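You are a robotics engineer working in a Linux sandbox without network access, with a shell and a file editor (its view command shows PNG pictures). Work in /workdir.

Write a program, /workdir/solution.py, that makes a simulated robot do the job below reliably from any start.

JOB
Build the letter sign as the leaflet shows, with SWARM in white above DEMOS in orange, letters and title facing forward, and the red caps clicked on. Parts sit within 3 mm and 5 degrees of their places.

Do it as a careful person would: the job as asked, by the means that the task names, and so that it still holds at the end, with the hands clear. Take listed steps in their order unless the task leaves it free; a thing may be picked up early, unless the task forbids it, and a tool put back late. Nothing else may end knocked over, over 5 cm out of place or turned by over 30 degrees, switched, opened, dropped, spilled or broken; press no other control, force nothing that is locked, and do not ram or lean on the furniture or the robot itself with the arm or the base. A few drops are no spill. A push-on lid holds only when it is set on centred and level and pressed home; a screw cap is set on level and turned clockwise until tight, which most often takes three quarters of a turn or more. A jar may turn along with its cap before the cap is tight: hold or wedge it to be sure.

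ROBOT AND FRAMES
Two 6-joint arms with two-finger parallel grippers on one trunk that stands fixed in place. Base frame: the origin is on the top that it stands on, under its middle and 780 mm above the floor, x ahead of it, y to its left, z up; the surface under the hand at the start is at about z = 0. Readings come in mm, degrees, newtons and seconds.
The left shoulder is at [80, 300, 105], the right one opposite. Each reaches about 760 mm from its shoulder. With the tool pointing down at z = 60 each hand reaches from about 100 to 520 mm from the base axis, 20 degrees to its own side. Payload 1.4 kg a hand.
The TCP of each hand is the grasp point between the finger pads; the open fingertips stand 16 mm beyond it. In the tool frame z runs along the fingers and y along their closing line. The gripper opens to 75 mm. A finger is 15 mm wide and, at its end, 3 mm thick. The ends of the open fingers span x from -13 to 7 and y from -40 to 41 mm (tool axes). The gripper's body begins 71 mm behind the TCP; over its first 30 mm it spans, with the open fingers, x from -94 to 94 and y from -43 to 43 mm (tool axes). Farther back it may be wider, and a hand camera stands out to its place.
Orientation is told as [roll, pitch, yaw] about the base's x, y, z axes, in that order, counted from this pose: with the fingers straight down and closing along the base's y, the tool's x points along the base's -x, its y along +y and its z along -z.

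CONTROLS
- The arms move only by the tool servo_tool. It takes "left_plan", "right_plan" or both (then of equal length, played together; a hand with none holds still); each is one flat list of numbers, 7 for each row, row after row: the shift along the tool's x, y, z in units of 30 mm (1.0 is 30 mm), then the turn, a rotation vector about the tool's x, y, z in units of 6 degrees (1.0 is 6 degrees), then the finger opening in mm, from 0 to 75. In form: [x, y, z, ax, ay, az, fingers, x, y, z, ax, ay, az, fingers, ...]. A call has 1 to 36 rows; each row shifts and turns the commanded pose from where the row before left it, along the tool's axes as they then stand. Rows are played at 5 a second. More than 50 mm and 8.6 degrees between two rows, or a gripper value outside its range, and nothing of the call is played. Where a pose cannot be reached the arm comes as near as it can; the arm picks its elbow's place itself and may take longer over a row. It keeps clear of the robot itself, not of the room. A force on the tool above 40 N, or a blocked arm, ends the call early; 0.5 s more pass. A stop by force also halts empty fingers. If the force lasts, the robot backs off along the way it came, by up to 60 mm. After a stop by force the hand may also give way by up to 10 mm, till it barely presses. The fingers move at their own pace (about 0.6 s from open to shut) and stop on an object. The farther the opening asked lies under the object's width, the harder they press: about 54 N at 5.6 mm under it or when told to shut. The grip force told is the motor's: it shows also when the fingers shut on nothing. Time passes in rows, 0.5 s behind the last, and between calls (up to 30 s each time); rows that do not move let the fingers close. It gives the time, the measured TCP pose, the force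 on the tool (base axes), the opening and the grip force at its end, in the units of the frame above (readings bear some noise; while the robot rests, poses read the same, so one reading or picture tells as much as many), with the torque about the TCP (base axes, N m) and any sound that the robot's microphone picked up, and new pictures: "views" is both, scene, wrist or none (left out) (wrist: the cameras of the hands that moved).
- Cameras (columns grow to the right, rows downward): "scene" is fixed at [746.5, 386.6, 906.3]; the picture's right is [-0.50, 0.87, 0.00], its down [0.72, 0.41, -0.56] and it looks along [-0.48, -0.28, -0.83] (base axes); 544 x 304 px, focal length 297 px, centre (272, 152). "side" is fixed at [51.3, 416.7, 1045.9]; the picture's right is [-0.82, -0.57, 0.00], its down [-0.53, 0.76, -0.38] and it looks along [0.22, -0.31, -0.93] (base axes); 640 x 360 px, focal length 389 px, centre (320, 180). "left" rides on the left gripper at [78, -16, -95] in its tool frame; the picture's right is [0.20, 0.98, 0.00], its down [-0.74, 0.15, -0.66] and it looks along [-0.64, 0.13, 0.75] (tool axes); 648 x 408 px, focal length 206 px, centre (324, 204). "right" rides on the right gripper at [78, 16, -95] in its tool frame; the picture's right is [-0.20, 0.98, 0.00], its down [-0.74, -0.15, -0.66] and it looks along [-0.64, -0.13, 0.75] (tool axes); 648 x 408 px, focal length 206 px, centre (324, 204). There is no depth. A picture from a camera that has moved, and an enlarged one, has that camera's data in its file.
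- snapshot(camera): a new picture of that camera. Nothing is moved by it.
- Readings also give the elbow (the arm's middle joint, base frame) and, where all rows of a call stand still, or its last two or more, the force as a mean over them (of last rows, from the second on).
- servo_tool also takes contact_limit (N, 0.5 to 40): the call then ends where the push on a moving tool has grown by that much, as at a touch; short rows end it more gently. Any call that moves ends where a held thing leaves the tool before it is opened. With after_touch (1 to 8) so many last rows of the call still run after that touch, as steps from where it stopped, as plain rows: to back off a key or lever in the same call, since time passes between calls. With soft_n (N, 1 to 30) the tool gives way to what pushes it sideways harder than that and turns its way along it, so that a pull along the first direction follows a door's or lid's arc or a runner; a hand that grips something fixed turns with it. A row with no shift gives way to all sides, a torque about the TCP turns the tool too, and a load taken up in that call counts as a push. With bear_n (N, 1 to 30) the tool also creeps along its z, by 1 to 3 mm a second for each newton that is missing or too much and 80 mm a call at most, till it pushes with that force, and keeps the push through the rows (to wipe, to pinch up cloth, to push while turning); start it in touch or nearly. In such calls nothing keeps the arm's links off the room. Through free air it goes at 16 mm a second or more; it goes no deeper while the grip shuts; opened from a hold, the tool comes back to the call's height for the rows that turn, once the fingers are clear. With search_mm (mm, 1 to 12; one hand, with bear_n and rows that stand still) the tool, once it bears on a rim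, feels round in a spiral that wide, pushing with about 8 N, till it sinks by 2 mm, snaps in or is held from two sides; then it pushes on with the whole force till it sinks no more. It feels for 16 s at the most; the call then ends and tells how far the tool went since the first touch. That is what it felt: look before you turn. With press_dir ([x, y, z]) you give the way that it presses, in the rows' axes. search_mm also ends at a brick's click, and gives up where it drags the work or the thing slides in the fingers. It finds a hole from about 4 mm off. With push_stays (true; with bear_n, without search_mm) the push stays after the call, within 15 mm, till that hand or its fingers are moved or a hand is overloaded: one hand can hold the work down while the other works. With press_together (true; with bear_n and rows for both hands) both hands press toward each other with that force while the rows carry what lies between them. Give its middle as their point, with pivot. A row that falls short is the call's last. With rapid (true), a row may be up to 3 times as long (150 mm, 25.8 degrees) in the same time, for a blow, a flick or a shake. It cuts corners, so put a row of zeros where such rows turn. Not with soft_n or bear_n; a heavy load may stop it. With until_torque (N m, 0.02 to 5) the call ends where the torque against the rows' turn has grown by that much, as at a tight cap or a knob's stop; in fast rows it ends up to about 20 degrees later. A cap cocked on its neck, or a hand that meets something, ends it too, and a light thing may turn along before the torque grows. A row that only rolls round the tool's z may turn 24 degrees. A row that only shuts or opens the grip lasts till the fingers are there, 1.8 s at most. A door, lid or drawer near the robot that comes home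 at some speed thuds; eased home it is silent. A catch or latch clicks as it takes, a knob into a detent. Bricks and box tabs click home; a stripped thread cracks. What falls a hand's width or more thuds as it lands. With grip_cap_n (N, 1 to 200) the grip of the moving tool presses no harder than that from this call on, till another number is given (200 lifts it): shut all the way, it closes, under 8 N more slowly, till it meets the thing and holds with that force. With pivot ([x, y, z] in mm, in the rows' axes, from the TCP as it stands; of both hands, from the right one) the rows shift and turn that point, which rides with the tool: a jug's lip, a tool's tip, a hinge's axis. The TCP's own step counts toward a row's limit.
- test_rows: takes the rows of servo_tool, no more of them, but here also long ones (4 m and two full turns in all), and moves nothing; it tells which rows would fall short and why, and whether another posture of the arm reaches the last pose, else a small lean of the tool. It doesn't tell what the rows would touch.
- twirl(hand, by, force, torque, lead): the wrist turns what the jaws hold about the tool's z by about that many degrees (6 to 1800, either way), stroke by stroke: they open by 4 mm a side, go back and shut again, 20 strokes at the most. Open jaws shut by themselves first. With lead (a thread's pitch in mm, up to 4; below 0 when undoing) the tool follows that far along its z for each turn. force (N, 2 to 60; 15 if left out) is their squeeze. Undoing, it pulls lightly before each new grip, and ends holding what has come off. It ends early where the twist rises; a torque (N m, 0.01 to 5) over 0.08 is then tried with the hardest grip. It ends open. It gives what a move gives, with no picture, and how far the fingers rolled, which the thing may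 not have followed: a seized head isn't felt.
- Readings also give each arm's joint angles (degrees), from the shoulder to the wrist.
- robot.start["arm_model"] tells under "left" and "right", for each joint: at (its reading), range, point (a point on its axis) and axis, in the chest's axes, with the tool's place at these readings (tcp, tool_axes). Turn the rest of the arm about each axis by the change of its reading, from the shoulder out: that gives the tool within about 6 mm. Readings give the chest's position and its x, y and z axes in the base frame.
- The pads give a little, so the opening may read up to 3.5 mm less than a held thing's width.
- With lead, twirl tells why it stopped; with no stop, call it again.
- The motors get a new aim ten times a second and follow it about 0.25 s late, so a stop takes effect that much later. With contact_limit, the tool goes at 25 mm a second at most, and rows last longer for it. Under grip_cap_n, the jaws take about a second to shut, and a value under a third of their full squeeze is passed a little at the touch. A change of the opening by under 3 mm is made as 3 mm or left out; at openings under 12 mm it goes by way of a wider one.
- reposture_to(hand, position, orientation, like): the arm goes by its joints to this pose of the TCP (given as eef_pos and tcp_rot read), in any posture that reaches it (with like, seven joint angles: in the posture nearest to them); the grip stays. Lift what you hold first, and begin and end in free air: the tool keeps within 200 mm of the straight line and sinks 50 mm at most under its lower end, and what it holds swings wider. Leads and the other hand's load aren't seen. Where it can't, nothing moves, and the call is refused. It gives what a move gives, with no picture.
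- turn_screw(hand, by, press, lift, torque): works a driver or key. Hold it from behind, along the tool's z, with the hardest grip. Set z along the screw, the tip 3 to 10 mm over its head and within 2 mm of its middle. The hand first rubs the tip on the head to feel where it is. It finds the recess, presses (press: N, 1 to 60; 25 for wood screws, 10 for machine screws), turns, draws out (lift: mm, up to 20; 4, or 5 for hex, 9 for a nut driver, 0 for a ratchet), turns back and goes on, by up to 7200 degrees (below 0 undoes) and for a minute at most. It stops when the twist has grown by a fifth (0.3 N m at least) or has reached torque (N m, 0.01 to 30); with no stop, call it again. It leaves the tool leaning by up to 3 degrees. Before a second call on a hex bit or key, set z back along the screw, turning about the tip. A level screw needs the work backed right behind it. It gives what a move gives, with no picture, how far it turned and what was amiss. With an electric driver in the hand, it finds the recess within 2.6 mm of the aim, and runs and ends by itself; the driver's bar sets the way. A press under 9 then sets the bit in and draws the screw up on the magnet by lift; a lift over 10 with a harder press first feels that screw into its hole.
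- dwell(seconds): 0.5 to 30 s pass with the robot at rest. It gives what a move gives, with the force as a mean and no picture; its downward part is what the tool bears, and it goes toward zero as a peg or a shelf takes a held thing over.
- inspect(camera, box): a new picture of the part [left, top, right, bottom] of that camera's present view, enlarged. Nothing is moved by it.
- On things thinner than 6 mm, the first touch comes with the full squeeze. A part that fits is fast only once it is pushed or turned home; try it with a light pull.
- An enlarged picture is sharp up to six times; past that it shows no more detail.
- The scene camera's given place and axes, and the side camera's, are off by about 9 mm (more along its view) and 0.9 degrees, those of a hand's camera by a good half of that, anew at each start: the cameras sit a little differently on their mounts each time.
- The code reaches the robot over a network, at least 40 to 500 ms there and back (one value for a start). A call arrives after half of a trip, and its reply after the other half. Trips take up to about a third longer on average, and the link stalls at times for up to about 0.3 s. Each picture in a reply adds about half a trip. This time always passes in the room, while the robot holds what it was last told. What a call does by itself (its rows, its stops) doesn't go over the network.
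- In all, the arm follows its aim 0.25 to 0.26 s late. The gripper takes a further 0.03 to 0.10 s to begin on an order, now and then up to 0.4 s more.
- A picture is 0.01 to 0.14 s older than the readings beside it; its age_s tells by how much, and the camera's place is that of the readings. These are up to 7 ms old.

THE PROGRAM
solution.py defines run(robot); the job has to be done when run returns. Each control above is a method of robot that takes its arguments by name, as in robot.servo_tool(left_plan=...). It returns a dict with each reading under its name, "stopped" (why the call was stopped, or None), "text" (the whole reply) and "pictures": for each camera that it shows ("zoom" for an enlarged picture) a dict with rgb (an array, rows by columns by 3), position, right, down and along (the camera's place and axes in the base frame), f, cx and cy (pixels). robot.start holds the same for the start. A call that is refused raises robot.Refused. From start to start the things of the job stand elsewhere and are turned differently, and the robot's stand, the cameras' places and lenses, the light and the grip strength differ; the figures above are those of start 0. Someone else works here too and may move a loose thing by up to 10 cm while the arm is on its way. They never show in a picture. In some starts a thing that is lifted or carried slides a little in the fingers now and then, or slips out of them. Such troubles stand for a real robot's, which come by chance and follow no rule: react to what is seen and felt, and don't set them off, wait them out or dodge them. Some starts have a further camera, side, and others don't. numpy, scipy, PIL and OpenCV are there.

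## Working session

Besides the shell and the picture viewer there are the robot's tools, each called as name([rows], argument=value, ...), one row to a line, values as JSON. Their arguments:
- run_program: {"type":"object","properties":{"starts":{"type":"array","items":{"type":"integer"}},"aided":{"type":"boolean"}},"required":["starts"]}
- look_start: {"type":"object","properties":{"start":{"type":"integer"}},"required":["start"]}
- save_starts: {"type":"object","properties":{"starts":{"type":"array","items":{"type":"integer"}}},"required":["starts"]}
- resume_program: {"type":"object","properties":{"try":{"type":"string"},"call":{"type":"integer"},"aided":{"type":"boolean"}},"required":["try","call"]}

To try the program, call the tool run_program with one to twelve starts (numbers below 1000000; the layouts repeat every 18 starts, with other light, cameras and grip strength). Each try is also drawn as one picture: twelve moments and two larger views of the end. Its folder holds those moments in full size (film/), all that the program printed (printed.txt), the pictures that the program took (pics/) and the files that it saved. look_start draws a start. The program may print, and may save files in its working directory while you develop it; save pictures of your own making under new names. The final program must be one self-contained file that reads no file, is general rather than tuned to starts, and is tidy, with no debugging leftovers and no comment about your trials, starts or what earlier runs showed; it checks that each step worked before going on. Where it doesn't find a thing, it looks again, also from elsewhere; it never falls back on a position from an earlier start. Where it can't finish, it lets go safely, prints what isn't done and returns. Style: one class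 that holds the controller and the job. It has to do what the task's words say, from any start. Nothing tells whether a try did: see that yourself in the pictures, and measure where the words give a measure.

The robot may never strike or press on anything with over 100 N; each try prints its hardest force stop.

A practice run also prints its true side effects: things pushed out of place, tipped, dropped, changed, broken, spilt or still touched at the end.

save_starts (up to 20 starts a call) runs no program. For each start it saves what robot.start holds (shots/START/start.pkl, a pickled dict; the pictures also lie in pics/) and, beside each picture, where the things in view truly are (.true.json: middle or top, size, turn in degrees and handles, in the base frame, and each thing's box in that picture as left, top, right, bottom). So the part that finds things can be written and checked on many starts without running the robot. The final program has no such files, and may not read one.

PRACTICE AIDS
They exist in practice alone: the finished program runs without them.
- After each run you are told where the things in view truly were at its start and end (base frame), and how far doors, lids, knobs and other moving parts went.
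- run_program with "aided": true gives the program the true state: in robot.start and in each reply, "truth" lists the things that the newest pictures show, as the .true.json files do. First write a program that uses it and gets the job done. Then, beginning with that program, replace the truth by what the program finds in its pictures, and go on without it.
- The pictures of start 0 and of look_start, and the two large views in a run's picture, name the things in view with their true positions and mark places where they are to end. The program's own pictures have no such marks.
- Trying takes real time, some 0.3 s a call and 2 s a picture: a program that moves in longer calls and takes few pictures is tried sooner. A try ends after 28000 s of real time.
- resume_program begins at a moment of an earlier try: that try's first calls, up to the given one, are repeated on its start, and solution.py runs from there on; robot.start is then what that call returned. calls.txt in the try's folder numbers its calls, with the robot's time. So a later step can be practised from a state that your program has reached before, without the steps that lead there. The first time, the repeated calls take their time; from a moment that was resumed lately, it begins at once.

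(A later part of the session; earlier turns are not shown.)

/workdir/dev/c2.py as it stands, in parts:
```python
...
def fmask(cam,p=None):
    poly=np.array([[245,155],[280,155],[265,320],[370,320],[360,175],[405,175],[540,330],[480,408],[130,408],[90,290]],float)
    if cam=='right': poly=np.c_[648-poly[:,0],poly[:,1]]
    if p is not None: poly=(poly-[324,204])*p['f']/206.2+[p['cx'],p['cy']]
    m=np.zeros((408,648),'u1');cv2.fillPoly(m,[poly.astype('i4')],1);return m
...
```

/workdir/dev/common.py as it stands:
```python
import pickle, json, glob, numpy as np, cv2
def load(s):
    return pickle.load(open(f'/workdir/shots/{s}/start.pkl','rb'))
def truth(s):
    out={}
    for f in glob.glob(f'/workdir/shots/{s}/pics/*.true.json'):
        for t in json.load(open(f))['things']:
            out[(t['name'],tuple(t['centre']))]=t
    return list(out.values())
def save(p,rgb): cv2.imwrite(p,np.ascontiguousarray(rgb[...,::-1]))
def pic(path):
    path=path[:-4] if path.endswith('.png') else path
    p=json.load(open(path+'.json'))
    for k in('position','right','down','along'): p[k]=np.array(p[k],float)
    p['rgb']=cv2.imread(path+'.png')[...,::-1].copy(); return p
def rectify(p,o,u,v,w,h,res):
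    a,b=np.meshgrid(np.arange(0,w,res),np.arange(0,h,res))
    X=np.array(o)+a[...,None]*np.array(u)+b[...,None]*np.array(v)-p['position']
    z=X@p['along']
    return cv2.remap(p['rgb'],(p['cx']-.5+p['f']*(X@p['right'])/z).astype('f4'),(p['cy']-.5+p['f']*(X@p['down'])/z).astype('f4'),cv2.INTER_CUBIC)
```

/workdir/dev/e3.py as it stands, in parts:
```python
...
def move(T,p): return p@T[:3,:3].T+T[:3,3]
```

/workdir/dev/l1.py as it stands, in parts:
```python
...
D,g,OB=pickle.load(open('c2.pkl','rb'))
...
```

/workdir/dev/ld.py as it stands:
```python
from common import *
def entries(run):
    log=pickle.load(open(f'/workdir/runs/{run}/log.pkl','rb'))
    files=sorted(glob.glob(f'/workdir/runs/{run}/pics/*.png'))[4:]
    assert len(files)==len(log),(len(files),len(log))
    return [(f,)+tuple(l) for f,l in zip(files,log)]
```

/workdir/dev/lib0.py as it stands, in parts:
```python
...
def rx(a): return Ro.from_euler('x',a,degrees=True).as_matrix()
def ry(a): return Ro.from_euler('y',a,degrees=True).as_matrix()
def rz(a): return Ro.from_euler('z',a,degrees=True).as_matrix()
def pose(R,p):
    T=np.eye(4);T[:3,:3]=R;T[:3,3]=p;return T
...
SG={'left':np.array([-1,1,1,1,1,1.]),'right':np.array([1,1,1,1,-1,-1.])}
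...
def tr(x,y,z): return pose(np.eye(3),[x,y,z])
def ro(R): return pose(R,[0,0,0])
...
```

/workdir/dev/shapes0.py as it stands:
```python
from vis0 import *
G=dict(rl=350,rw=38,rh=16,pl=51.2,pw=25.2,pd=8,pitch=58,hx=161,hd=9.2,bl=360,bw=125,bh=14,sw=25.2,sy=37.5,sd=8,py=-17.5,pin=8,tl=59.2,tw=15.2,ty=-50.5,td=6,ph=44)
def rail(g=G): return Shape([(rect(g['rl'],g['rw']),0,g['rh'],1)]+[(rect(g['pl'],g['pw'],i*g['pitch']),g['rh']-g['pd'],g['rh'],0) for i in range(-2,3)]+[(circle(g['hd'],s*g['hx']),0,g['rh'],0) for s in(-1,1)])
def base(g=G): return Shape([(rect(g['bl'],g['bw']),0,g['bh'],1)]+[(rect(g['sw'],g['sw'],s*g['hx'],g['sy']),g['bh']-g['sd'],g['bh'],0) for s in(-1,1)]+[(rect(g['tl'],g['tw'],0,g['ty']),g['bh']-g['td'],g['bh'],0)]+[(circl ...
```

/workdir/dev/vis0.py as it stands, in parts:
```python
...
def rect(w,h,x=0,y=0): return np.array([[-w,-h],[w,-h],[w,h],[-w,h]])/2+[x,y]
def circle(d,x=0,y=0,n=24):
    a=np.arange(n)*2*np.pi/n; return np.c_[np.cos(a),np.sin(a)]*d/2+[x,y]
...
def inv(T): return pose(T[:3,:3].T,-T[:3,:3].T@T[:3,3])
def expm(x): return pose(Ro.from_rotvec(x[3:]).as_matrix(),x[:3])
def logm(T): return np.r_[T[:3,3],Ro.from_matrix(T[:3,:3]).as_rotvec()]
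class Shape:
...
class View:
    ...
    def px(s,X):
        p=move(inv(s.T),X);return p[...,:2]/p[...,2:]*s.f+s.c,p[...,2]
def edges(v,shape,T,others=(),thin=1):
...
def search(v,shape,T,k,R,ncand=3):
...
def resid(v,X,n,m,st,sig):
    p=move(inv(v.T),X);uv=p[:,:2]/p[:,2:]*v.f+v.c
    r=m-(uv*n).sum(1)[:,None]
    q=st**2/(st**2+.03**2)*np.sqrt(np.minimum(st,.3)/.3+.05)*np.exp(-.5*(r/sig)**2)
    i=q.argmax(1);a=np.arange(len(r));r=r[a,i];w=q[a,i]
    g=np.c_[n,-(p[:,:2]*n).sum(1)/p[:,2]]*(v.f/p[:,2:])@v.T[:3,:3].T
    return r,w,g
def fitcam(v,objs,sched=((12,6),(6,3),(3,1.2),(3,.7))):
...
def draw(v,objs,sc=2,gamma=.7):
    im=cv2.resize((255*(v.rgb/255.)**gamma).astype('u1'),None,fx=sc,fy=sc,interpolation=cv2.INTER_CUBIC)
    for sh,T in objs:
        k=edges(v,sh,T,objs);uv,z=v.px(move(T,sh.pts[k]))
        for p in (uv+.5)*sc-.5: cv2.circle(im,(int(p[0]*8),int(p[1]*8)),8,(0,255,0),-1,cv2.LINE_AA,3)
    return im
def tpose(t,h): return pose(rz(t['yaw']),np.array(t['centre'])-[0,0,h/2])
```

View /workdir/start0/pics/000_scene.png

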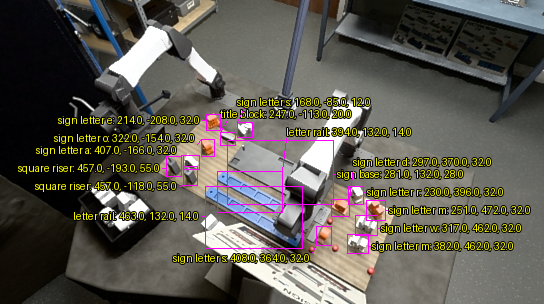

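```bash
cd /workdir/dev; cat l1.py c2.py mont.py; python3 -c "
from ld import *
for run in ('005_start2','005_start13','005_start14'):
    E=entries(run); print(run,[(e[0][-12:-4],e[1]) for e in E if e[1] not in('full','fullgrip')])
print(E[0][4]['truth'][:3])
"
```

```text
from c2 import *
D,g,OB=pickle.load(open('c2.pkl','rb'))
tiles=[]
for name in 'swarmdeo':
    c=[]
    for d in D:
        if 'up' not in d: continue
        for f in [d['f']]+([d['zoom']] if 'zoom' in d else []):
            p=json.load(open(f[:-4]+'.json'))
            for t in truth(d['s']):
                if t['name']!='sign letter '+name or t['tilt']: continue
                T=tpose(t,52);e=move(inv(T),d['T'][:3,3])-[0,0,28];dist=np.linalg.norm(e)
                P=move(inv(d['T'])@T,np.array([[x,0,z] for x in(-25,25) for z in(0,52)]));uv=P[:,:2]/P[:,2:]*p['f']+[p['cx'],p['cy']]
                if (P[:,2]<0).any() or (uv<0).any() or (uv>[648,408]).any(): continue
                if fmask(d['cam'],p)[uv[:,1].astype(int),uv[:,0].astype(int)].any(): continue
                c.append((abs(e[1])/dist*p['f']/P[:,2].mean()*(dist/P[:,2].mean())**.5,f,d,T,np.sign(e[1])))
    c.sort(key=lambda x:-x[0]);row=[]
    for sc,f,d,T,sg in c[:3]:
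        p=pic(f);p['position']=d['T'][:3,3];p['right'],p['down'],p['along']=d['T'][:3,:3].T
        im=rectify(p,move(T,np.array([-30,sg*10,56])),T[:3,0],-T[:3,2],60,60,.2);im=(255*(im/255.)**.7).astype('u1')
        cv2.putText(im,'%s %.1f'%(f[-20:-4],sc),(0,12),0,.45,(255,255,0),1);row.append(im)
    tiles.append(np.vstack(row))
save('../v/a.png',np.vstack([np.hstack(tiles[:4]),np.hstack(tiles[4:])]))
from shapes0 import *
D=pickle.load(open('c1.pkl','rb'))
def fmask(cam,p=None):
    poly=np.array([[245,155],[280,155],[265,320],[370,320],[360,175],[405,175],[540,330],[480,408],[130,408],[90,290]],float)
    if cam=='right': poly=np.c_[648-poly[:,0],poly[:,1]]
    if p is not None: poly=(poly-[324,204])*p['f']/206.2+[p['cx'],p['cy']]
    m=np.zeros((408,648),'u1');cv2.fillPoly(m,[poly.astype('i4')],1);return m
if __name__=='__main__':
  g=dict(G);keys=[k for k in g if k not in('hx',)]
  OB={s:[(0 if t['name']=='letter rail' else 1,tpose(t,16 if t['name']=='letter rail' else 44)) for t in truth(s) if t['name'] in('letter rail','sign base')] for s in(3,10)}
  for it in range(4):
    SH=[rail(g),base(g)];dP=[]
    for i,fn in enumerate((rail,base)):
        d=[]
        for k in keys:
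            h=dict(g);h[k]+=1e-4;s2=fn(h)
            if len(s2.pts)!=len(SH[i].pts): h[k]-=2e-4;s2=fn(h);d.append(-(s2.pts-SH[i].pts)/1e-4)
            else: d.append((s2.pts-SH[i].pts)/1e-4)
        dP.append(np.stack(d,-1))
    K=len(keys);NP=K+18;HH=np.zeros((NP,NP));bb=np.zeros(NP)
    for d in D:
        if d['sc']<.42 or d['N']<600: continue
        objs=[(SH[i],T) for i,T in OB[d['s']]]
        Js=[];rs=[];ws=[]
        for f in [d['f']]+([d['zoom']] if 'zoom' in d else []):
            p=pic(f);v=View(p);v.mask=fmask(d['cam'],p);v.T=d['T'];zm=p['f']/206.2
            for oi,(i,T) in enumerate(OB[d['s']]):
                k=edges(v,SH[i],T,objs)
                if not len(k): continue
                X=move(T,SH[i].pts[k]);n,m,st=search(v,SH[i],T,k,int(3*zm+1));r,w,gg=resid(v,X,n,m,st,[1.2,.9,.7,.7][it]*zm**.7)
                J=np.zeros((len(k),6+NP));J[:,:6]=-np.c_[gg,np.cross(X-v.T[:3,3],gg)]
                J[:,6:6+K]=np.einsum('ni,nik->nk',gg@T[:3,:3],dP[i][k])
                o=6+K+(9 if d['s']==10 else 0)+oi*3
                J[:,o:o+2]=gg[:,:2];J[:,o+2]=np.cross(X-T[:3,3],gg)[:,2]
                Js.append(J);rs.append(r);ws.append(w)
        J=np.vstack(Js);r=np.concatenate(rs);w=np.concatenate(ws)
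        H=J.T@(J*w[:,None]);b=J.T@(w*r);Hi=np.linalg.inv(H[:6,:6])
        HH+=H[6:,6:]-H[6:,:6]@Hi@H[:6,6:];bb+=b[6:]-H[6:,:6]@Hi@b[:6];d['up']=(Hi@b[:6],Hi@H[:6,6:]);d['H']=H[:6,:6]
    x=np.linalg.solve(HH+np.diag([1e-1]*K+[1,1,1e5]*6),bb)
    for k,dx in zip(keys,x): g[k]+=dx
    for si,s in enumerate((3,10)):
        for oi,(i,T) in enumerate(OB[s]):
            e=x[K+si*9+oi*3:][:3];T[:2,3]+=e[:2];T[:3,:3]=rz(np.degrees(e[2]))@T[:3,:3]
    for d in D:
        if 'up' in d:
            y=d['up'][0]-d['up'][1]@x;d['T']=pose(Ro.from_rotvec(y[3:]).as_matrix()@d['T'][:3,:3],d['T'][:3,3]+y[:3])
    print({k:round(float(v),2) for k,v in g.items()})
  for s in OB: print([(T[:3,3].round(2),np.degrees(np.arctan2(T[1,0],T[0,0])).round(2)) for i,T in OB[s]])
  pickle.dump((D,g,OB),open('c2.pkl','wb'))
import sys, cv2, numpy as np
# mont.py out cols scale files...
out,cols,sc=sys.argv[1],int(sys.argv[2]),float(sys.argv[3])
ims=[cv2.imread(f) for f in sys.argv[4:]]
h=max(i.shape[0] for i in ims); w=max(i.shape[1] for i in ims)
res=[]
for f,i in zip(sys.argv[4:],ims):
    c=np.zeros((h,w,3),np.uint8); c[:i.shape[0],:i.shape[1]]=i
    c=cv2.resize(c,None,fx=sc,fy=sc,interpolation=cv2.INTER_CUBIC if sc>1 else cv2.INTER_AREA)
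    cv2.putText(c,f.split('/')[-1][:-4],(4,14),0,0.5,(0,255,255),1)
    res.append(c)
while len(res)%cols: res.append(np.zeros_like(res[0]))
cv2.imwrite(out,np.vstack([np.hstack(res[i:i+cols]) for i in range(0,len(res),cols)]))
005_start2 [('003_zoom', 'grip'), ('006_zoom', 'grip'), ('008_zoom', 'grip'), ('011_zoom', 'grip'), ('014_zoom', 'grip'), ('016_zoom', 'grip'), ('020_zoom', 'grip'), ('022_zoom', 'grip'), ('028_zoom', 'sign letter w'), ('033_zoom', 'sign letter w'), ('038_zoom', 'sign letter r'), ('043_zoom', 'sign letter r'), ('048_zoom', 'sign letter m'), ('052_zoom', 'sign letter m'), ('057_zoom', 'sign letter d'), ('062_zoom', 'sign letter d'), ('067_zoom', 'sign letter m'), ('072_zoom', 'sign letter m'), ('077_zoom', 'sign letter s'), ('082_zoom', 'sign letter s'), ('087_zoom', 'owngrip'), ('090_zoom', 'owngrip'), ('094_zoom', 'owngrip'), ('097_zoom', 'owngrip'), ('105_zoom', 'title block'), ('110_zoom', 'title block'), ('114_zoom', 'square riser'), ('119_zoom', 'square riser'), ('124_zoom', 'square riser'), ('128_zoom', 'square riser'), ('133_zoom', 'sign letter s'), ('138_zoom', 'sign letter s'), ('142_zoom', 'sign letter a'), ('147_zoom', 'sign letter a'), ('152_zoom', 'sign letter e'), ('156_zoom', 'sign letter e'), ('161_zoom', 'sign letter o'), ('165_zoom', 'sign letter o'), ('170_zoom', 'owngrip'), ('173_zoom', 'owngrip'), ('176_zoom', 'owngrip'), ('180_zoom', 'owngrip')]
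005_start13 [('007_zoom', 'sign letter w'), ('013_zoom', 'sign letter w'), ('018_zoom', 'sign letter r'), ('023_zoom', 'sign letter r'), ('028_zoom', 'sign letter m'), ('033_zoom', 'sign letter m'), ('038_zoom', 'sign letter d'), ('043_zoom', 'sign letter d'), ('048_zoom', 'sign letter m'), ('053_zoom', 'sign letter m'), ('058_zoom', 'sign letter s'), ('063_zoom', 'sign letter s'), ('068_zoom', 'owngrip'), ('072_zoom', 'owngrip'), ('075_zoom', 'owngrip'), ('079_zoom', 'owngrip'), ('087_zoom', 'title block'), ('092_zoom', 'title block'), ('096_zoom', 'square riser'), ('101_zoom', 'square riser'), ('106_zoom', 'square riser'), ('111_zoom', 'square riser'), ('116_zoom', 'sign letter s'), ('120_zoom', 'sign letter s'), ('125_zoom', 'sign letter a'), ('130_zoom', 'sign letter a'), ('134_zoom', 'sign letter e'), ('139_zoom', 'sign letter e'), ('144_zoom', 'sign letter o'), ('148_zoom', 'sign letter o'), ('153_zoom', 'owngrip'), ('156_zoom', 'owngrip'), ('160_zoom', 'owngrip'), ('163_zoom', 'owngrip')]
005_start14 [('007_zoom', 'sign letter w'), ('012_zoom', 'sign letter w'), ('017_zoom', 'sign letter r'), ('021_zoom', 'sign letter r'), ('026_zoom', 'sign letter m'), ('031_zoom', 'sign letter m'), ('036_zoom', 'sign letter d'), ('040_zoom', 'sign letter d'), ('045_zoom', 'sign letter m'), ('050_zoom', 'sign letter m'), ('055_zoom', 'sign letter s'), ('060_zoom', 'sign letter s'), ('064_zoom', 'owngrip'), ('068_zoom', 'owngrip'), ('071_zoom', 'owngrip'), ('075_zoom', 'owngrip'), ('082_zoom', 'title block'), ('087_zoom', 'title block'), ('092_zoom', 'square riser'), ('097_zoom', 'square riser'), ('102_zoom', 'square riser'), ('107_zoom', 'square riser'), ('112_zoom', 'sign letter s'), ('116_zoom', 'sign letter s'), ('121_zoom', 'sign letter a'), ('125_zoom', 'sign letter a'), ('130_zoom',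 'sign letter e'), ('135_zoom', 'sign letter e'), ('139_zoom', 'sign letter o'), ('144_zoom', 'sign letter o'), ('148_zoom', 'owngrip'), ('152_zoom', 'owngrip'), ('155_zoom', 'owngrip'), ('158_zoom', 'owngrip')]
[{'name': 'sign base', 'centre': [281.0, 82.0, 28.0], 'size': [360.0, 125.0, 44.0], 'yaw': -90.0, 'tilt': 0, 'foot_top_z': [6.0, 50.0]}, {'name': 'title block', 'centre': [422.0, -143.0, 20.0], 'size': [58.0, 14.0, 28.0], 'yaw': 89.0, 'tilt': 0, 'foot_top_z': [6.0, 34.0]}, {'name': 'letter rail', 'centre': [394.0, 82.0, 14.0], 'size': [350.0, 38.0, 16.0], 'yaw': -90.0, 'tilt': 0, 'foot_top_z': [6.0, 22.0]}]
```

```bash
cd /workdir/dev; P=../runs/005_start14/pics; python3 mont.py ../v/a.png 4 0.62 $(for n in 007 012 017 021 026 031 036 040 045 050 055 060 082 087 092 097; do echo $P/${n}_zoom.png; done);  python3 mont.py ../v/b.png 4 0.62 $(for n in 102 107 112 116 121 125 130 135 139 144 064 068 071 075 148 158; do echo $P/${n}_zoom.png; done)
```

```text
(no output)
```

View /workdir/v/a.png

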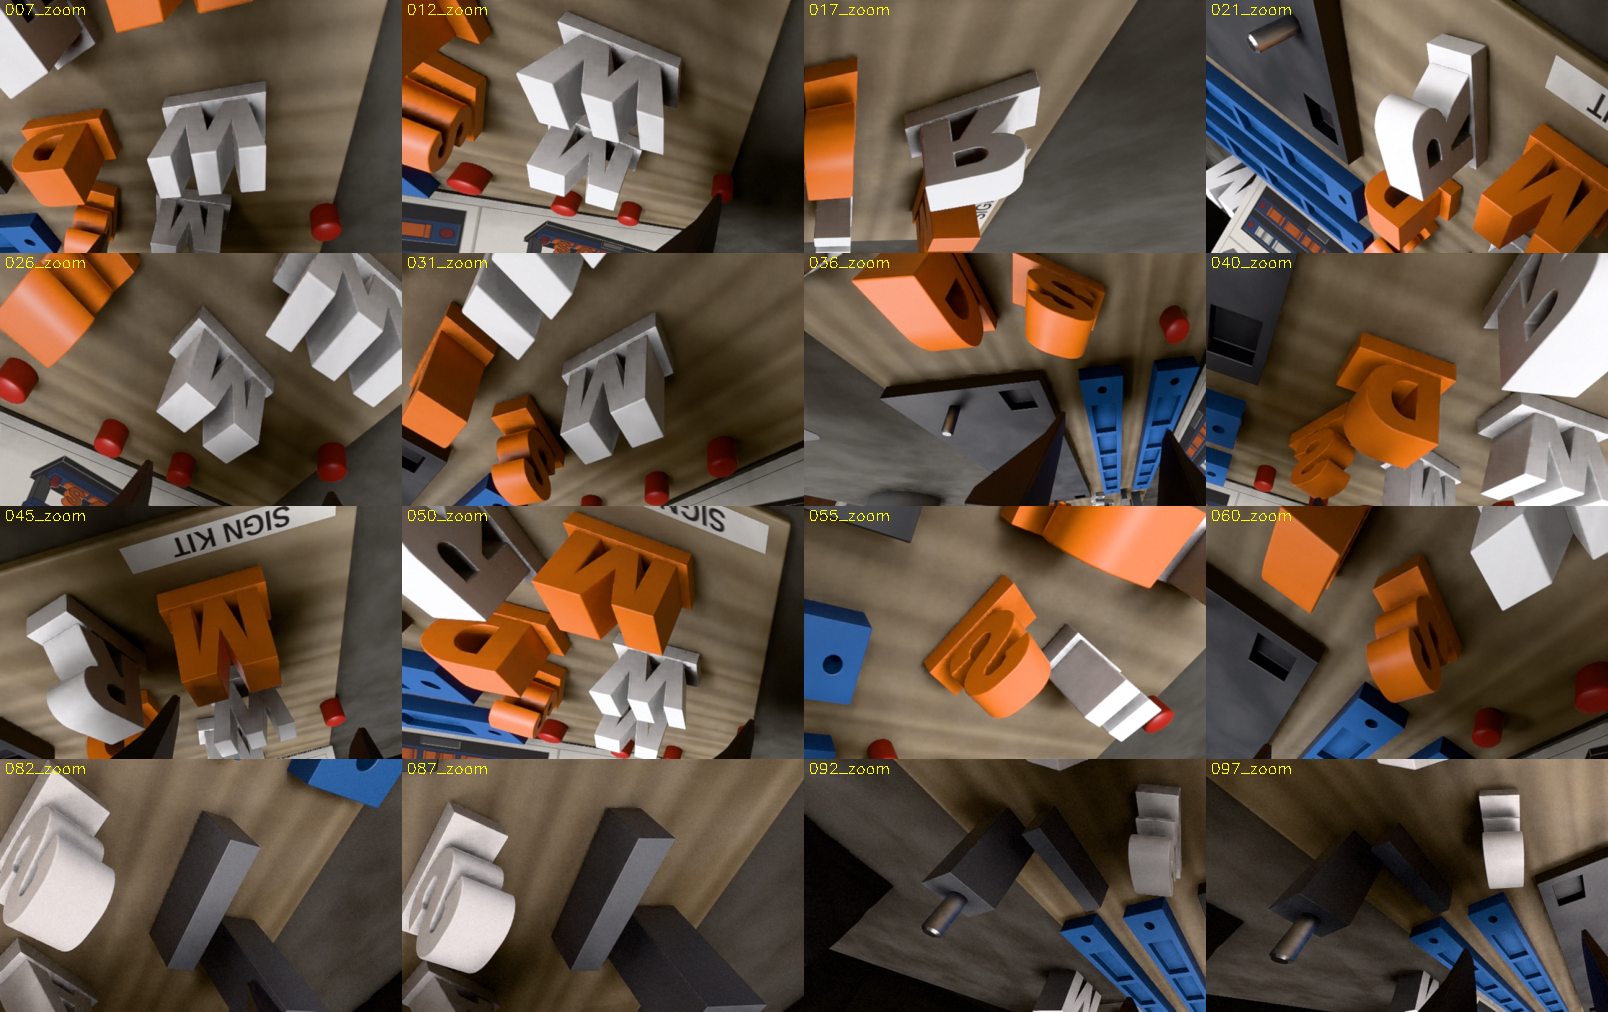

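View /workdir/v/b.png

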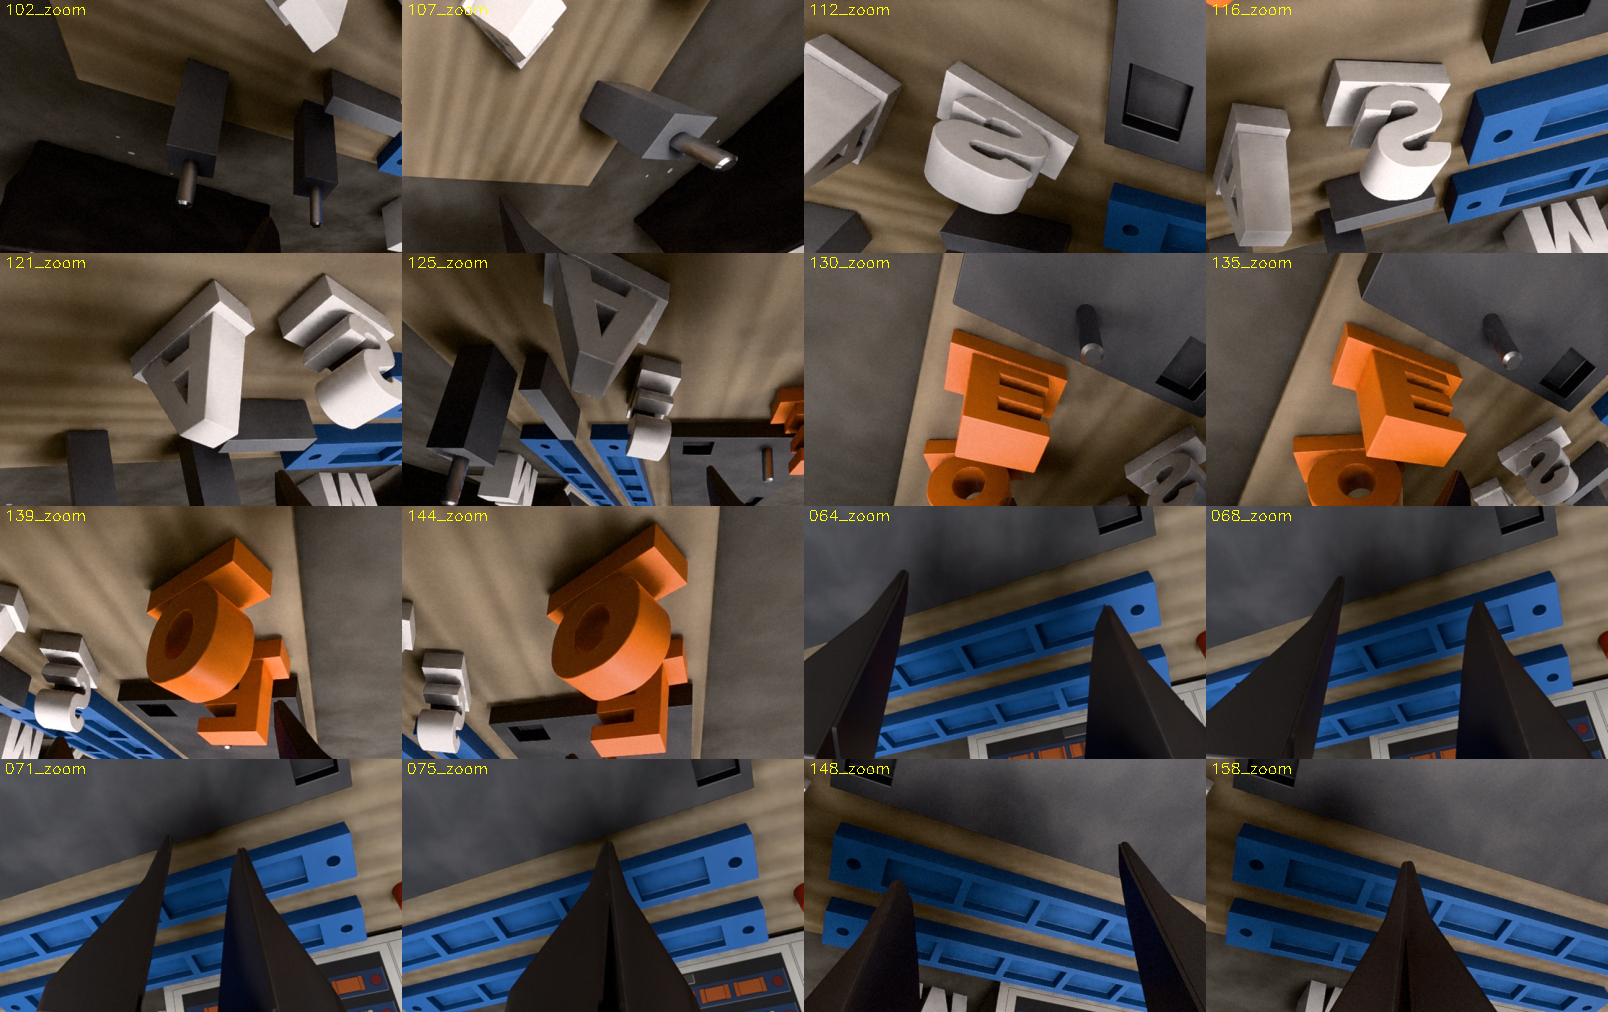

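```bash
cd /workdir/dev; python3 l1.py; cat c1.py c5.py; python3 -c "
import pickle; D,g,OB=pickle.load(open('c2.pkl','rb')); print({k:round(float(v),2) for k,v in g.items()})"
```

```text
from shapes0 import *
import sys
RAIL=rail();BASE=base()
out=[]
for run,s in (('004_start3',3),('004_start10',10)):
    log=pickle.load(open(f'../runs/{run}/log.pkl','rb'))
    files=sorted(glob.glob(f'../runs/{run}/pics/*.png'))[4:]
    assert len(files)==len(log),(len(files),len(log))
    tt=truth(s)
    objs=[(RAIL,tpose(t,16)) for t in tt if t['name']=='letter rail']+[(BASE,tpose(t,44)) for t in tt if t['name']=='sign base']
    for f,(n,cam,q,r,r2) in zip(files,log):
        if cam not in SG: continue
        if 'zoom' in f: out[-1]['zoom']=f; continue
        v=View(pic(f)); v.mask=np.zeros((408,648),'u1'); 
        poly=np.array([[250,160],[275,160],[260,320],[375,320],[365,180],[400,180],[540,330],[480,408],[130,408],[90,290]])
        if cam=='right': poly=np.c_[648-poly[:,0],poly[:,1]]
        cv2.fillPoly(v.mask,[poly],1)
        best=[]
        X=np.vstack([move(T,sh.pts[edges(v,sh,T,objs)]) for sh,T in objs[:2]])
        im=v.rgb.astype('f4');blue=((im[...,2]-im[...,0])/(im[...,2]+20)>.35).astype('f4')
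        for a in np.arange(-8,9,2):
            for b in np.arange(-8,9,2):
              for c in(-4,0,4):
                v.T=v.T0@ro(rx(a)@ry(b)@rz(c))
                uv=v.px(X)[0].astype('f4')
                best.append((cv2.remap(blue,uv[None],None,cv2.INTER_LINEAR).mean() if len(X) else 0,a,b,c))
        best.sort(reverse=True);res=[]
        for _,a,b,c in best[:6]:
            v.T=v.T0@ro(rx(a)@ry(b)@rz(c)); sc,N,H=fitcam(v,objs);res.append((sc,N,H,v.T.copy()))
        sc,N,H,v.T=max(res,key=lambda x:x[0]*x[1])
        out.append(dict(s=s,f=f,cam=cam,qc=q,r=r,T=v.T,T0=v.T0,sc=sc,N=N,H=H))
        e=logm(inv(v.T0)@v.T)
        print(s,f[-13:-4],'%.2f'%sc,N,e[:3],np.degrees(e[3:]),canon(cam,r[cam+'_joint angles']).round(),np.abs(canon(cam,r[cam+'_joint angles'])-q).max().round(1))
pickle.dump(out,open('c1.pkl','wb'))
from c3 import *
def prep(D,s,cam):
    DD=[d for d in D if d['s']==s and d['cam']==cam]
    prev=None
    for d in DD:
        d['q']=ik(cam,meas(d['r'],cam));d['q']=.5*(d['q']+canon(cam,d['r'][cam+'_joint angles']))
        d['dir']=np.sign(d['q']-prev) if prev is not None else np.zeros(6);prev=d['q']
        d['g']=grav(cam,d['q'])
    DD=[d for d in DD if 'up' in d]
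    M=[inv(fk(cam,d['q']))@d['T0'] for d in DD];M0=pose(Ro.from_matrix([m[:3,:3] for m in M]).mean().as_matrix(),np.mean([m[:3,3] for m in M],0))
    return DD,M0,M
U=np.array([1,1,1,.01745,.01745,.01745])
if __name__=='__main__':
 for s in(3,10):
  for cam in SG:
    DD,M0,M=prep(D,s,cam)
    print(s,cam,len(DD),'mount scatter',np.std([m[:3,3] for m in M],0))
    for mode in ('off+wt','off+wt+wr','off+wt+g','off+wt+g+dir','off+wt+g+dir+sg','off+wt+g+dir+sg+scale'):
        def f(x,raw=False):
            out=[]
            for d in DD:
                q=d['q']+x[:6]
                if '+g' in mode: q=q+x[12:18]*d['g']
                if 'dir' in mode: q=q+x[18:24]*d['dir']*(np.abs(d['g'])<.3)
                if 'sg' in mode: q=q+x[24:30]*np.tanh(d['g']/.05)
                if 'scale' in mode: q=q+x[30:36]*d['q']/100
                T=tr(*x[36:39])@(expm(np.r_[0,0,0,x[39:42]*.01745]) if 'wr' in mode else np.eye(4))@fk(cam,q)@expm(x[6:12]*U)@M0
                e=err(T,d['T']);out.append(np.r_[e[0],e[1]])
            out=np.array(out)
            if raw: return out
            return np.r_[(out*[1,1,1,4,4,4]).ravel(),x*np.r_[[.1]*6,[.1]*3,[.5]*3,[.3]*24,[.03]*3,[.3]*3]]
        x=least_squares(f,np.zeros(42),loss='soft_l1').x
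        print('  ',mode,'rms',1.48*np.median(np.abs(f(x,True)),0))
        if mode in('off+wt','off+wt+g+dir+sg'): print('      ',x[:6],x[6:12],x[36:39],*((x[12:18],x[18:24],x[24:30]) if 'sg' in mode else ()))
{'rl': 349.86, 'rw': 38.09, 'rh': 15.07, 'pl': 51.18, 'pw': 25.13, 'pd': 7.41, 'pitch': 58.01, 'hx': 161.0, 'hd': 9.21, 'bl': 359.72, 'bw': 124.66, 'bh': 15.23, 'sw': 25.11, 'sy': 37.94, 'sd': 9.66, 'py': -17.92, 'pin': 7.67, 'tl': 59.26, 'tw': 15.18, 'ty': -50.16, 'td': 9.64, 'ph': 44.35}
```

View /workdir/v/a.png

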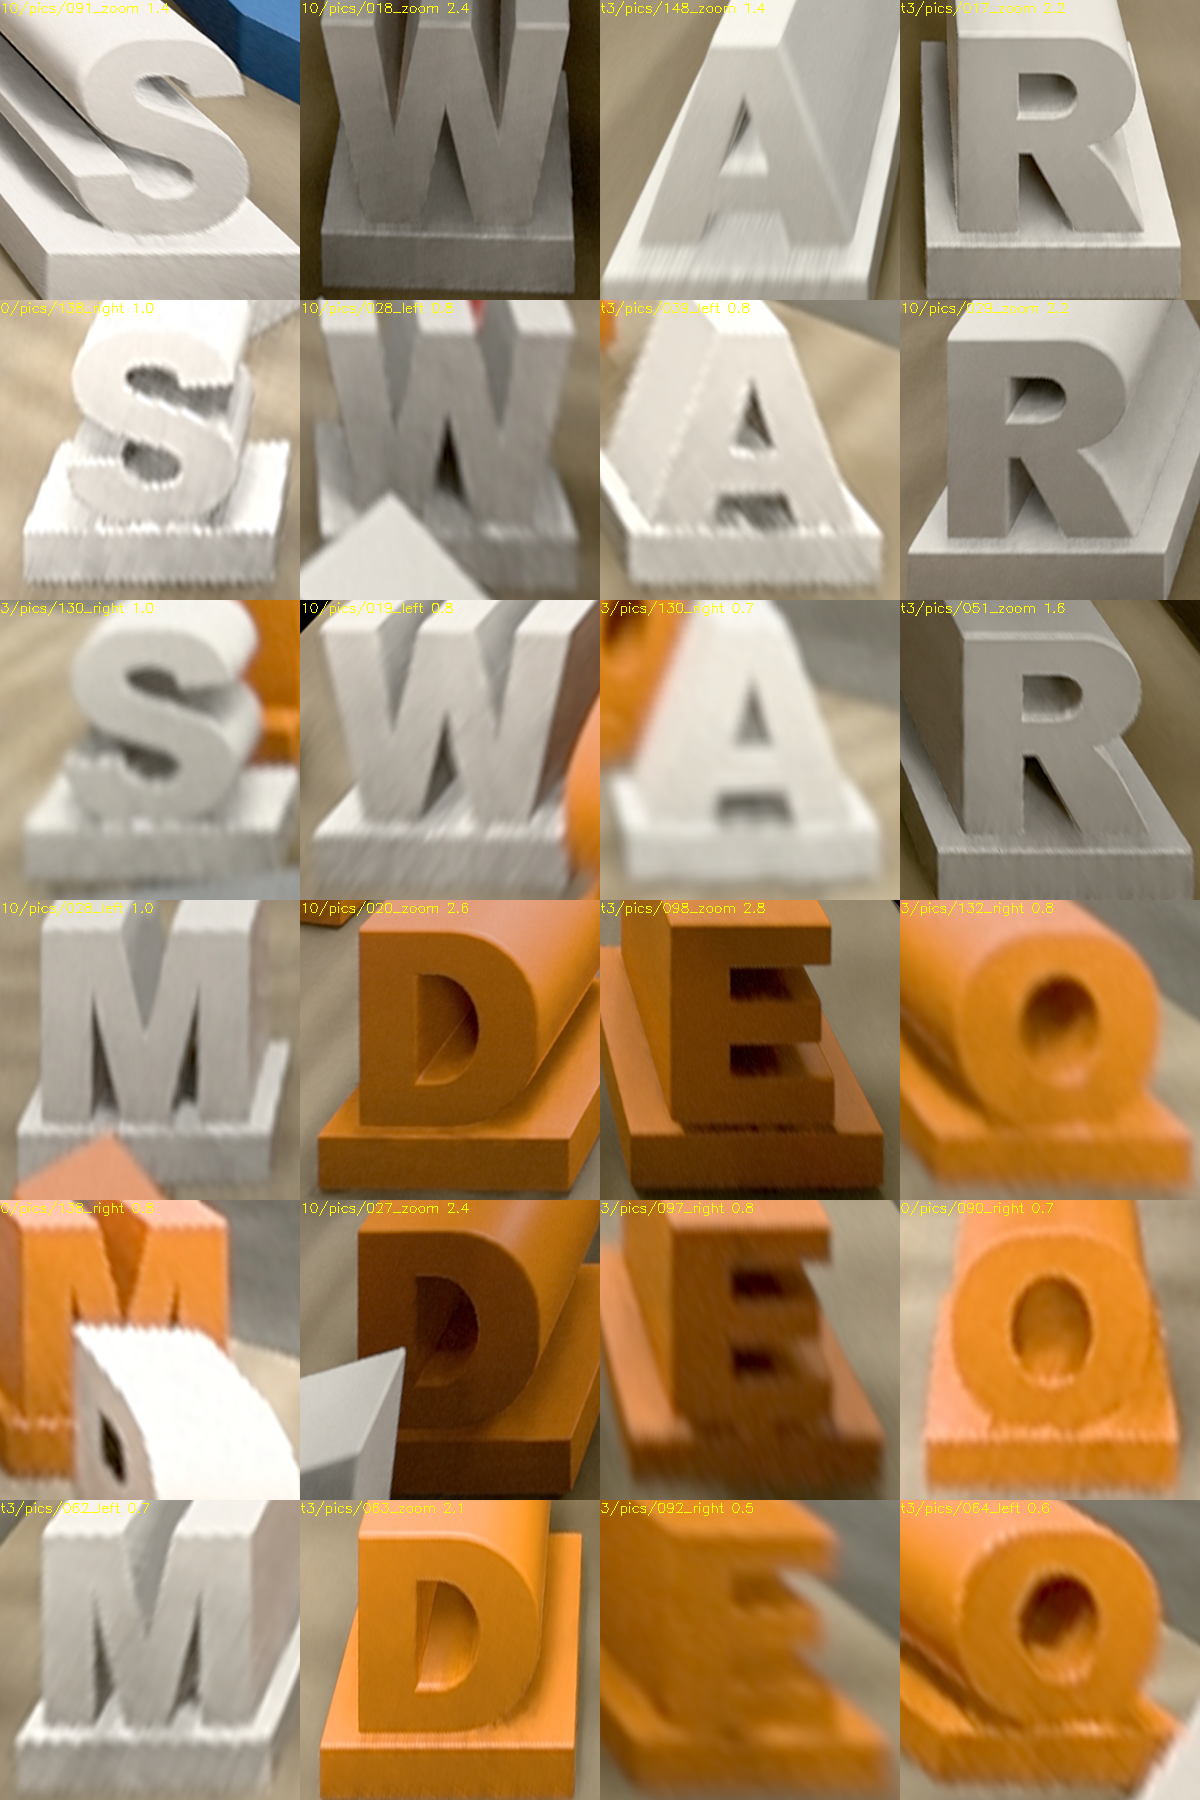

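```bash
cd /workdir/dev; cat > shapes1.py <<'EOF'
from shapes0 import *
def P(pts,cx,base): 
    a=np.array(pts,float); return np.c_[(a[:,0]-cx)/5,(base-a[:,1])/5+12]
def oval(w,h,z,n=20,e=2.25):
    a=(np.arange(n))*2*np.pi/n; c,s=np.cos(a),np.sin(a)
    return np.c_[np.sign(c)*abs(c)**(2/e)*w/2,np.sign(s)*abs(s)**(2/e)*h/2+z]
GL={
'd':[P([(359,932),(440,932),(470,936),(497,947),(518,965),(532,990),(539,1028),(533,1066),(519,1092),(497,1112),(470,1122),(440,1126),(359,1126)],449,1126),P([(418,974),(435,974),(455,979),(470,993),(479,1028),(471,1064),(456,1080),(435,1085),(418,1085)],449,1126)],
'e':[P([(670,926),(831,926),(831,967),(730,967),(730,1003),(820,1003),(820,1044),(730,1044),(730,1078),(834,1078),(834,1120),(670,1120)],752,1120)],
'r':[P([(958,37),(1058,37),(1090,41),(1115,53),(1130,73),(1135,97),(1130,118),(1117,135),(1097,146),(1143,232),(1078,232),(1040,153),(1017,153),(1017,232),(958,232)],1050,232),P([(1017,73),(1048,73),(1068,79),(1077,96),(1069,114),(1048,121),(1017,121)],1050,232)],
'a':[P([(640,243),(710,47),(780,47),(850,243),(788,243),(778,207),(712,207),(702,243)],745,243),P([(724,170),(745,105),(766,170)],745,243)],
'w':[P([(320,27),(378,27),(398,150),(419,27),(472,27),(492,150),(513,27),(570,27),(530,222),(468,222),(445,95),(421,222),(360,222)],445,222)],
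'm':[P([(42,928),(122,928),(147,1040),(172,928),(252,928),(252,1122),(197,1122),(197,1010),(170,1122),(124,1122),(97,1010),(97,1122),(42,1122)],147,1122)],
'o':[oval(39.5,39.5,31.6),oval(16,23,31.6,12)],
's':[P([(74,176),(130,172),(138,190),(160,196),(182,191),(189,178),(182,165),(160,157),(120,146),(93,130),(80,97),(88,66),(115,45),(160,37),(205,44),(232,63),(242,93),(186,97),(178,80),(160,75),(142,80),(138,92),(146,103),(170,110),(210,120),(238,140),(248,173),(238,206),(208,228),(160,235),(115,229),(86,210)],161,234)]}
def letter(loops,th=10,fh=12,fw=50,fd=24,step=2.):
    return Shape([(rect(fw,fh,0,fh/2),-fd/2,fd/2,1)]+[(l,-th,th,i==0) for i,l in enumerate(loops)],axis='y',step=step)
def block(w,d,h): return Shape([(rect(w,d),0,h,1)])
def riser(h=70,w=24,pin=7.8,top=98): return Shape([(rect(w,w),0,h,1),(circle(pin),h,top,1)])
EOF
cat > s1.py <<'EOF'
from shapes1 import *
from c2 import fmask
from ld import entries
import sys
D,g,OB=pickle.load(open('c2.pkl','rb'))
RAIL=rail(g);BASE=base(g);L={k:letter(v) for k,v in GL.items()}
out=[]
for run,s in (('005_start2',2),('005_start13',13),('005_start14',14)):
    E=entries(run);tt=truth(s)
    objs=[(RAIL,tpose(t,16)@tr(0,0,.5)) for t in tt if t['name']=='letter rail']+[(BASE,tpose(t,44)@tr(0,0,.5)) for t in tt if t['name']=='sign base']+[(L[t['name'][-1]],tpose(t,52)) for t in tt if 'sign letter' in t['name'] and not t['tilt']]
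    for cam in SG:
        prior=[];mine=[(i,e) for i,e in enumerate(E) if e[1] in('full','fullgrip') and e[2]==cam]
        mine.sort(key=lambda x:x[1][1]!='fullgrip')
        for i,(f,tag,cam,q,r,r2) in mine:
            v=View(pic(f));v.mask=fmask(cam);res=[]
            if not prior:
                X=np.vstack([move(T,sh.pts[edges(v,sh,T,objs)]) for sh,T in objs[:2]]);best=[]
                im=v.rgb.astype('f4');blue=((im[...,2]-im[...,0])/(im[...,2]+20)>.35).astype('f4')
                for a in np.arange(-8,9,2):
                  for b in np.arange(-8,9,2):
                    for c in(-4,0,4):
                        v.T=v.T0@ro(rx(a)@ry(b)@rz(c));uv=v.px(X)[0].astype('f4');best.append((cv2.remap(blue,uv[None],None,cv2.INTER_LINEAR).mean(),a,b,c))
                best.sort(reverse=True);c0=[ro(rx(a)@ry(b)@rz(c)) for _,a,b,c in best[:6]]
            else:
                m=expm(np.median(prior,0));c0=[m]+[m@ro(rx(a)@ry(b)) for a,b in((2,0),(-2,0),(0,2),(0,-2))]
            for m in c0:
                v.T=v.T0@m;sc,N,H=fitcam(v,objs);res.append((sc,N,v.T.copy()))
                if sc>.42:break
            sc,N,v.T=max(res,key=lambda x:x[0]*x[1]);e=logm(inv(v.T0)@v.T);prior.append(e)
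            out.append(dict(s=s,f=f,zoom=E[i+1][0],tag=E[i+1][1],cam=cam,r=r,T=v.T,T0=v.T0,sc=sc,N=N))
        print(s,cam,np.array([d['sc'] for d in out[-len(mine):]]),np.median(prior,0)*[1,1,1,57,57,57])
pickle.dump(out,open('s1.pkl','wb'))
EOF
time python3 s1.py
```

```text
2 left [0.37 0.36 0.32 0.32 0.36 0.36 0.39 0.39 0.43 0.34 0.42 0.38 0.33 0.38 0.39 0.34] [-0.95 -1.7   2.1   0.81  0.48  1.49]
2 right [0.31 0.43 0.37 0.37 0.44 0.51 0.39 0.39 0.46 0.51 0.44 0.44 0.49 0.56 0.56 0.45 0.42 0.37] [ 2.8  -0.51  4.09  0.02  0.89 -1.98]
13 left [0.38 0.36 0.33 0.35 0.41 0.44 0.36 0.36 0.44 0.47 0.36 0.36 0.36 0.33 0.37 0.51] [-7.21 -2.76 -7.53 -0.38  2.06  0.16]
13 right [0.49 0.47 0.48 0.48 0.35 0.46 0.36 0.4  0.48 0.38 0.43 0.55 0.46 0.55 0.46 0.34 0.42 0.52] [ 6.69 -1.95 13.65  2.12 -1.7   1.29]
14 left [0.15 0.16 0.18 0.2  0.49 0.13 0.39 0.24 0.46 0.4  0.42 0.46 0.42 0.37 0.52 0.43] [ -5.45   4.52 -16.62   0.62   1.11  -2.77]
14 right [0.42 0.41 0.37 0.37 0.38 0.43 0.44 0.46 0.47 0.4  0.44 0.52 0.5  0.38 0.5  0.49 0.37 0.42] [ 5.6  -7.03  0.94 -1.06 -1.13  2.  ]
real	0m29.312s
user	0m29.325s
sys	0m0.100s
```

```bash
cd /workdir/dev; cat > s2.py <<'EOF'
from shapes1 import *
from c2 import fmask
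import sys
S=pickle.load(open('s1.pkl','rb'))+[dict(d,tag='') for d in pickle.load(open('c2.pkl','rb'))[0] if 'up' in d and 'zoom' in d]
L0={k:letter(v) for k,v in GL.items()}
res={};tiles=[]
for name in 'swarmdeo':
    loops=[l.copy() for l in GL[name]];th,fh,fw,fd=10,12,50,24
    V=[]
    for d in S:
        if d['sc']<.3: continue
        tt=truth(d['s']);p=None
        for t in tt:
            if t['name']!='sign letter '+name or t['tilt']: continue
            pj=json.load(open(d['zoom'][:-4]+'.json'));T=tpose(t,52)
            Pc=move(inv(d['T'])@T,np.array([[0,0,26.]]))[0];uv=Pc[:2]/Pc[2]*pj['f']+[pj['cx'],pj['cy']]
            if Pc[2]<0 or not(40<uv[0]<608 and 40<uv[1]<368) or pj['f']/Pc[2]<1.6: continue
            p=pic(d['zoom']);v=View(p);v.mask=fmask(d['cam'],p);v.T=d['T'].copy()
            oth=[(L0[o['name'][-1]],tpose(o,52)) for o in tt if 'sign letter' in o['name'] and o is not t and np.linalg.norm(np.subtract(o['centre'],t['centre']))<130]
            V.append([v,T,oth,pj['f']/Pc[2],d])
    for it,(R,sig) in enumerate(((3,1.2),(2,.8),(1.5,.5),(1.2,.35),(1,.3),(1,.25),(1,.22),(1,.2))):
        sh=letter(loops,th,fh,fw,fd,1.2);off=np.cumsum([0]+[len(l) for l in loops]);K=4+2*off[-1]
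        dP=np.zeros((len(sh.pts),3,K))
        for n,(pi,i,j,sm,a) in enumerate(sh.ids):
            pi,i=int(pi),int(i)
            if pi==0:
                dP[n,0,2]=sh.pts[n,0]/fw;dP[n,1,3]=sh.pts[n,1]/fd;dP[n,2,1]=sh.pts[n,2]/fh
            else:
                dP[n,1,0]=sh.pts[n,1]/th;b=4+2*(off[pi-1]+i);c=4+2*(off[pi-1]+(i+1)%len(loops[pi-1]));a=a if j<2 else 0
                dP[n,0,b]+=1-a;dP[n,2,b+1]+=1-a;dP[n,0,c]+=a;dP[n,2,c+1]+=a
        HH=np.zeros((K,K));bb=np.zeros(K);ups=[];sc=[]
        for e in V:
            v,T,oth,z,d=e
            k=edges(v,sh,T,oth)
            if len(k)<60: ups.append(None);sc.append(0);continue
            X=move(T,sh.pts[k]);n,m,st=search(v,sh,T,k,int(R*z+2))
            for rep in range(3):
                X=move(T,sh.pts[k]);r,w,g=resid(v,X,n,m,st*2,sig*z+.3)
                J=np.c_[g,np.cross(X-T[:3,3],g),np.einsum('ni,nik->nk',g@T[:3,:3],dP[k])]
                H=J.T@(J*w[:,None]);b=J.T@(w*r);Hi=np.linalg.inv(H[:6,:6]+np.diag([.3]*3+[3000]*3))
                if rep<2: y=Hi@b[:6];T=pose(Ro.from_rotvec(y[3:]).as_matrix()@T[:3,:3],T[:3,3]+y[:3]);e[1]=T
            sc.append(w.mean())
            HH+=H[6:,6:]-H[6:,:6]@Hi@H[:6,6:];bb+=b[6:]-H[6:,:6]@Hi@b[:6];ups.append((Hi@b[:6],Hi@H[:6,6:]))
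        Pm=np.diag([.1,.1,1e6,.1]+[8.]*(K-4));x=np.linalg.solve(HH+Pm,bb)*(it>0)
        th+=x[0];fh+=x[1];fw+=x[2];fd+=x[3]
        for i in range(len(loops)): loops[i]=loops[i]+x[4+2*off[i]:4+2*off[i+1]].reshape(-1,2)
        for e,u in zip(V,ups):
            if u: y=u[0]-u[1]@x;T=e[1];e[1]=pose(Ro.from_rotvec(y[3:]).as_matrix()@T[:3,:3],T[:3,3]+y[:3])
    print(name,len(V),'th %.2f fh %.2f fw %.2f fd %.2f'%(th,fh,fw,fd),loops[0].min(0),loops[0].max(0),np.mean(sc).round(2))
    res[name]=(loops,th,fh,fw,fd);sh=letter(*res[name],1.5)
    o=np.argsort([-s*e[3] for s,e in zip(sc,V)])[:2]
    for i in o:
        v,T,oth,z,d=V[i];uv=v.px(move(T,np.array([[0,0,26.]])))[0][0];im=draw(v,[(sh,T)],2);h=int(z*48*2)
        im=cv2.getRectSubPix(im,(2*h,2*h),tuple(map(float,uv*2)));tiles.append(cv2.resize(im,(400,400),interpolation=cv2.INTER_AREA))
pickle.dump(res,open('s2.pkl','wb'))
save('../v/a.png',np.vstack([np.hstack(tiles[i:i+4]) for i in range(0,16,4)]))
EOF
time python3 s2.py
```

```text
s 44 th 10.91 fh 10.25 fw 50.00 fd 24.00 [-17.42  10.16] [17.6  50.41] 0.61
w 21 th 10.86 fh 10.35 fw 50.00 fd 23.99 [-24.75  10.42] [24.9  50.31] 0.77
a 24 th 10.89 fh 10.13 fw 50.00 fd 24.05 [-20.93  10.09] [20.91 49.96] 0.77
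r 16 th 10.93 fh 10.38 fw 50.00 fd 24.05 [-18.64  10.62] [18.61 50.39] 0.77
m 29 th 10.93 fh 10.19 fw 50.00 fd 24.02 [-20.69  10.79] [20.75 50.2 ] 0.73
d 26 th 10.89 fh 10.33 fw 50.00 fd 23.99 [-18.02  10.78] [18.16 50.4 ] 0.72
e 22 th 10.88 fh 10.28 fw 50.00 fd 24.05 [-16.39  10.57] [16.42 50.35] 0.73
o 7 th 10.87 fh 10.36 fw 50.00 fd 24.07 [-20.19  11.09] [19.95 50.45] 0.73
real	0m11.186s
user	0m14.300s
sys	0m0.428s
```

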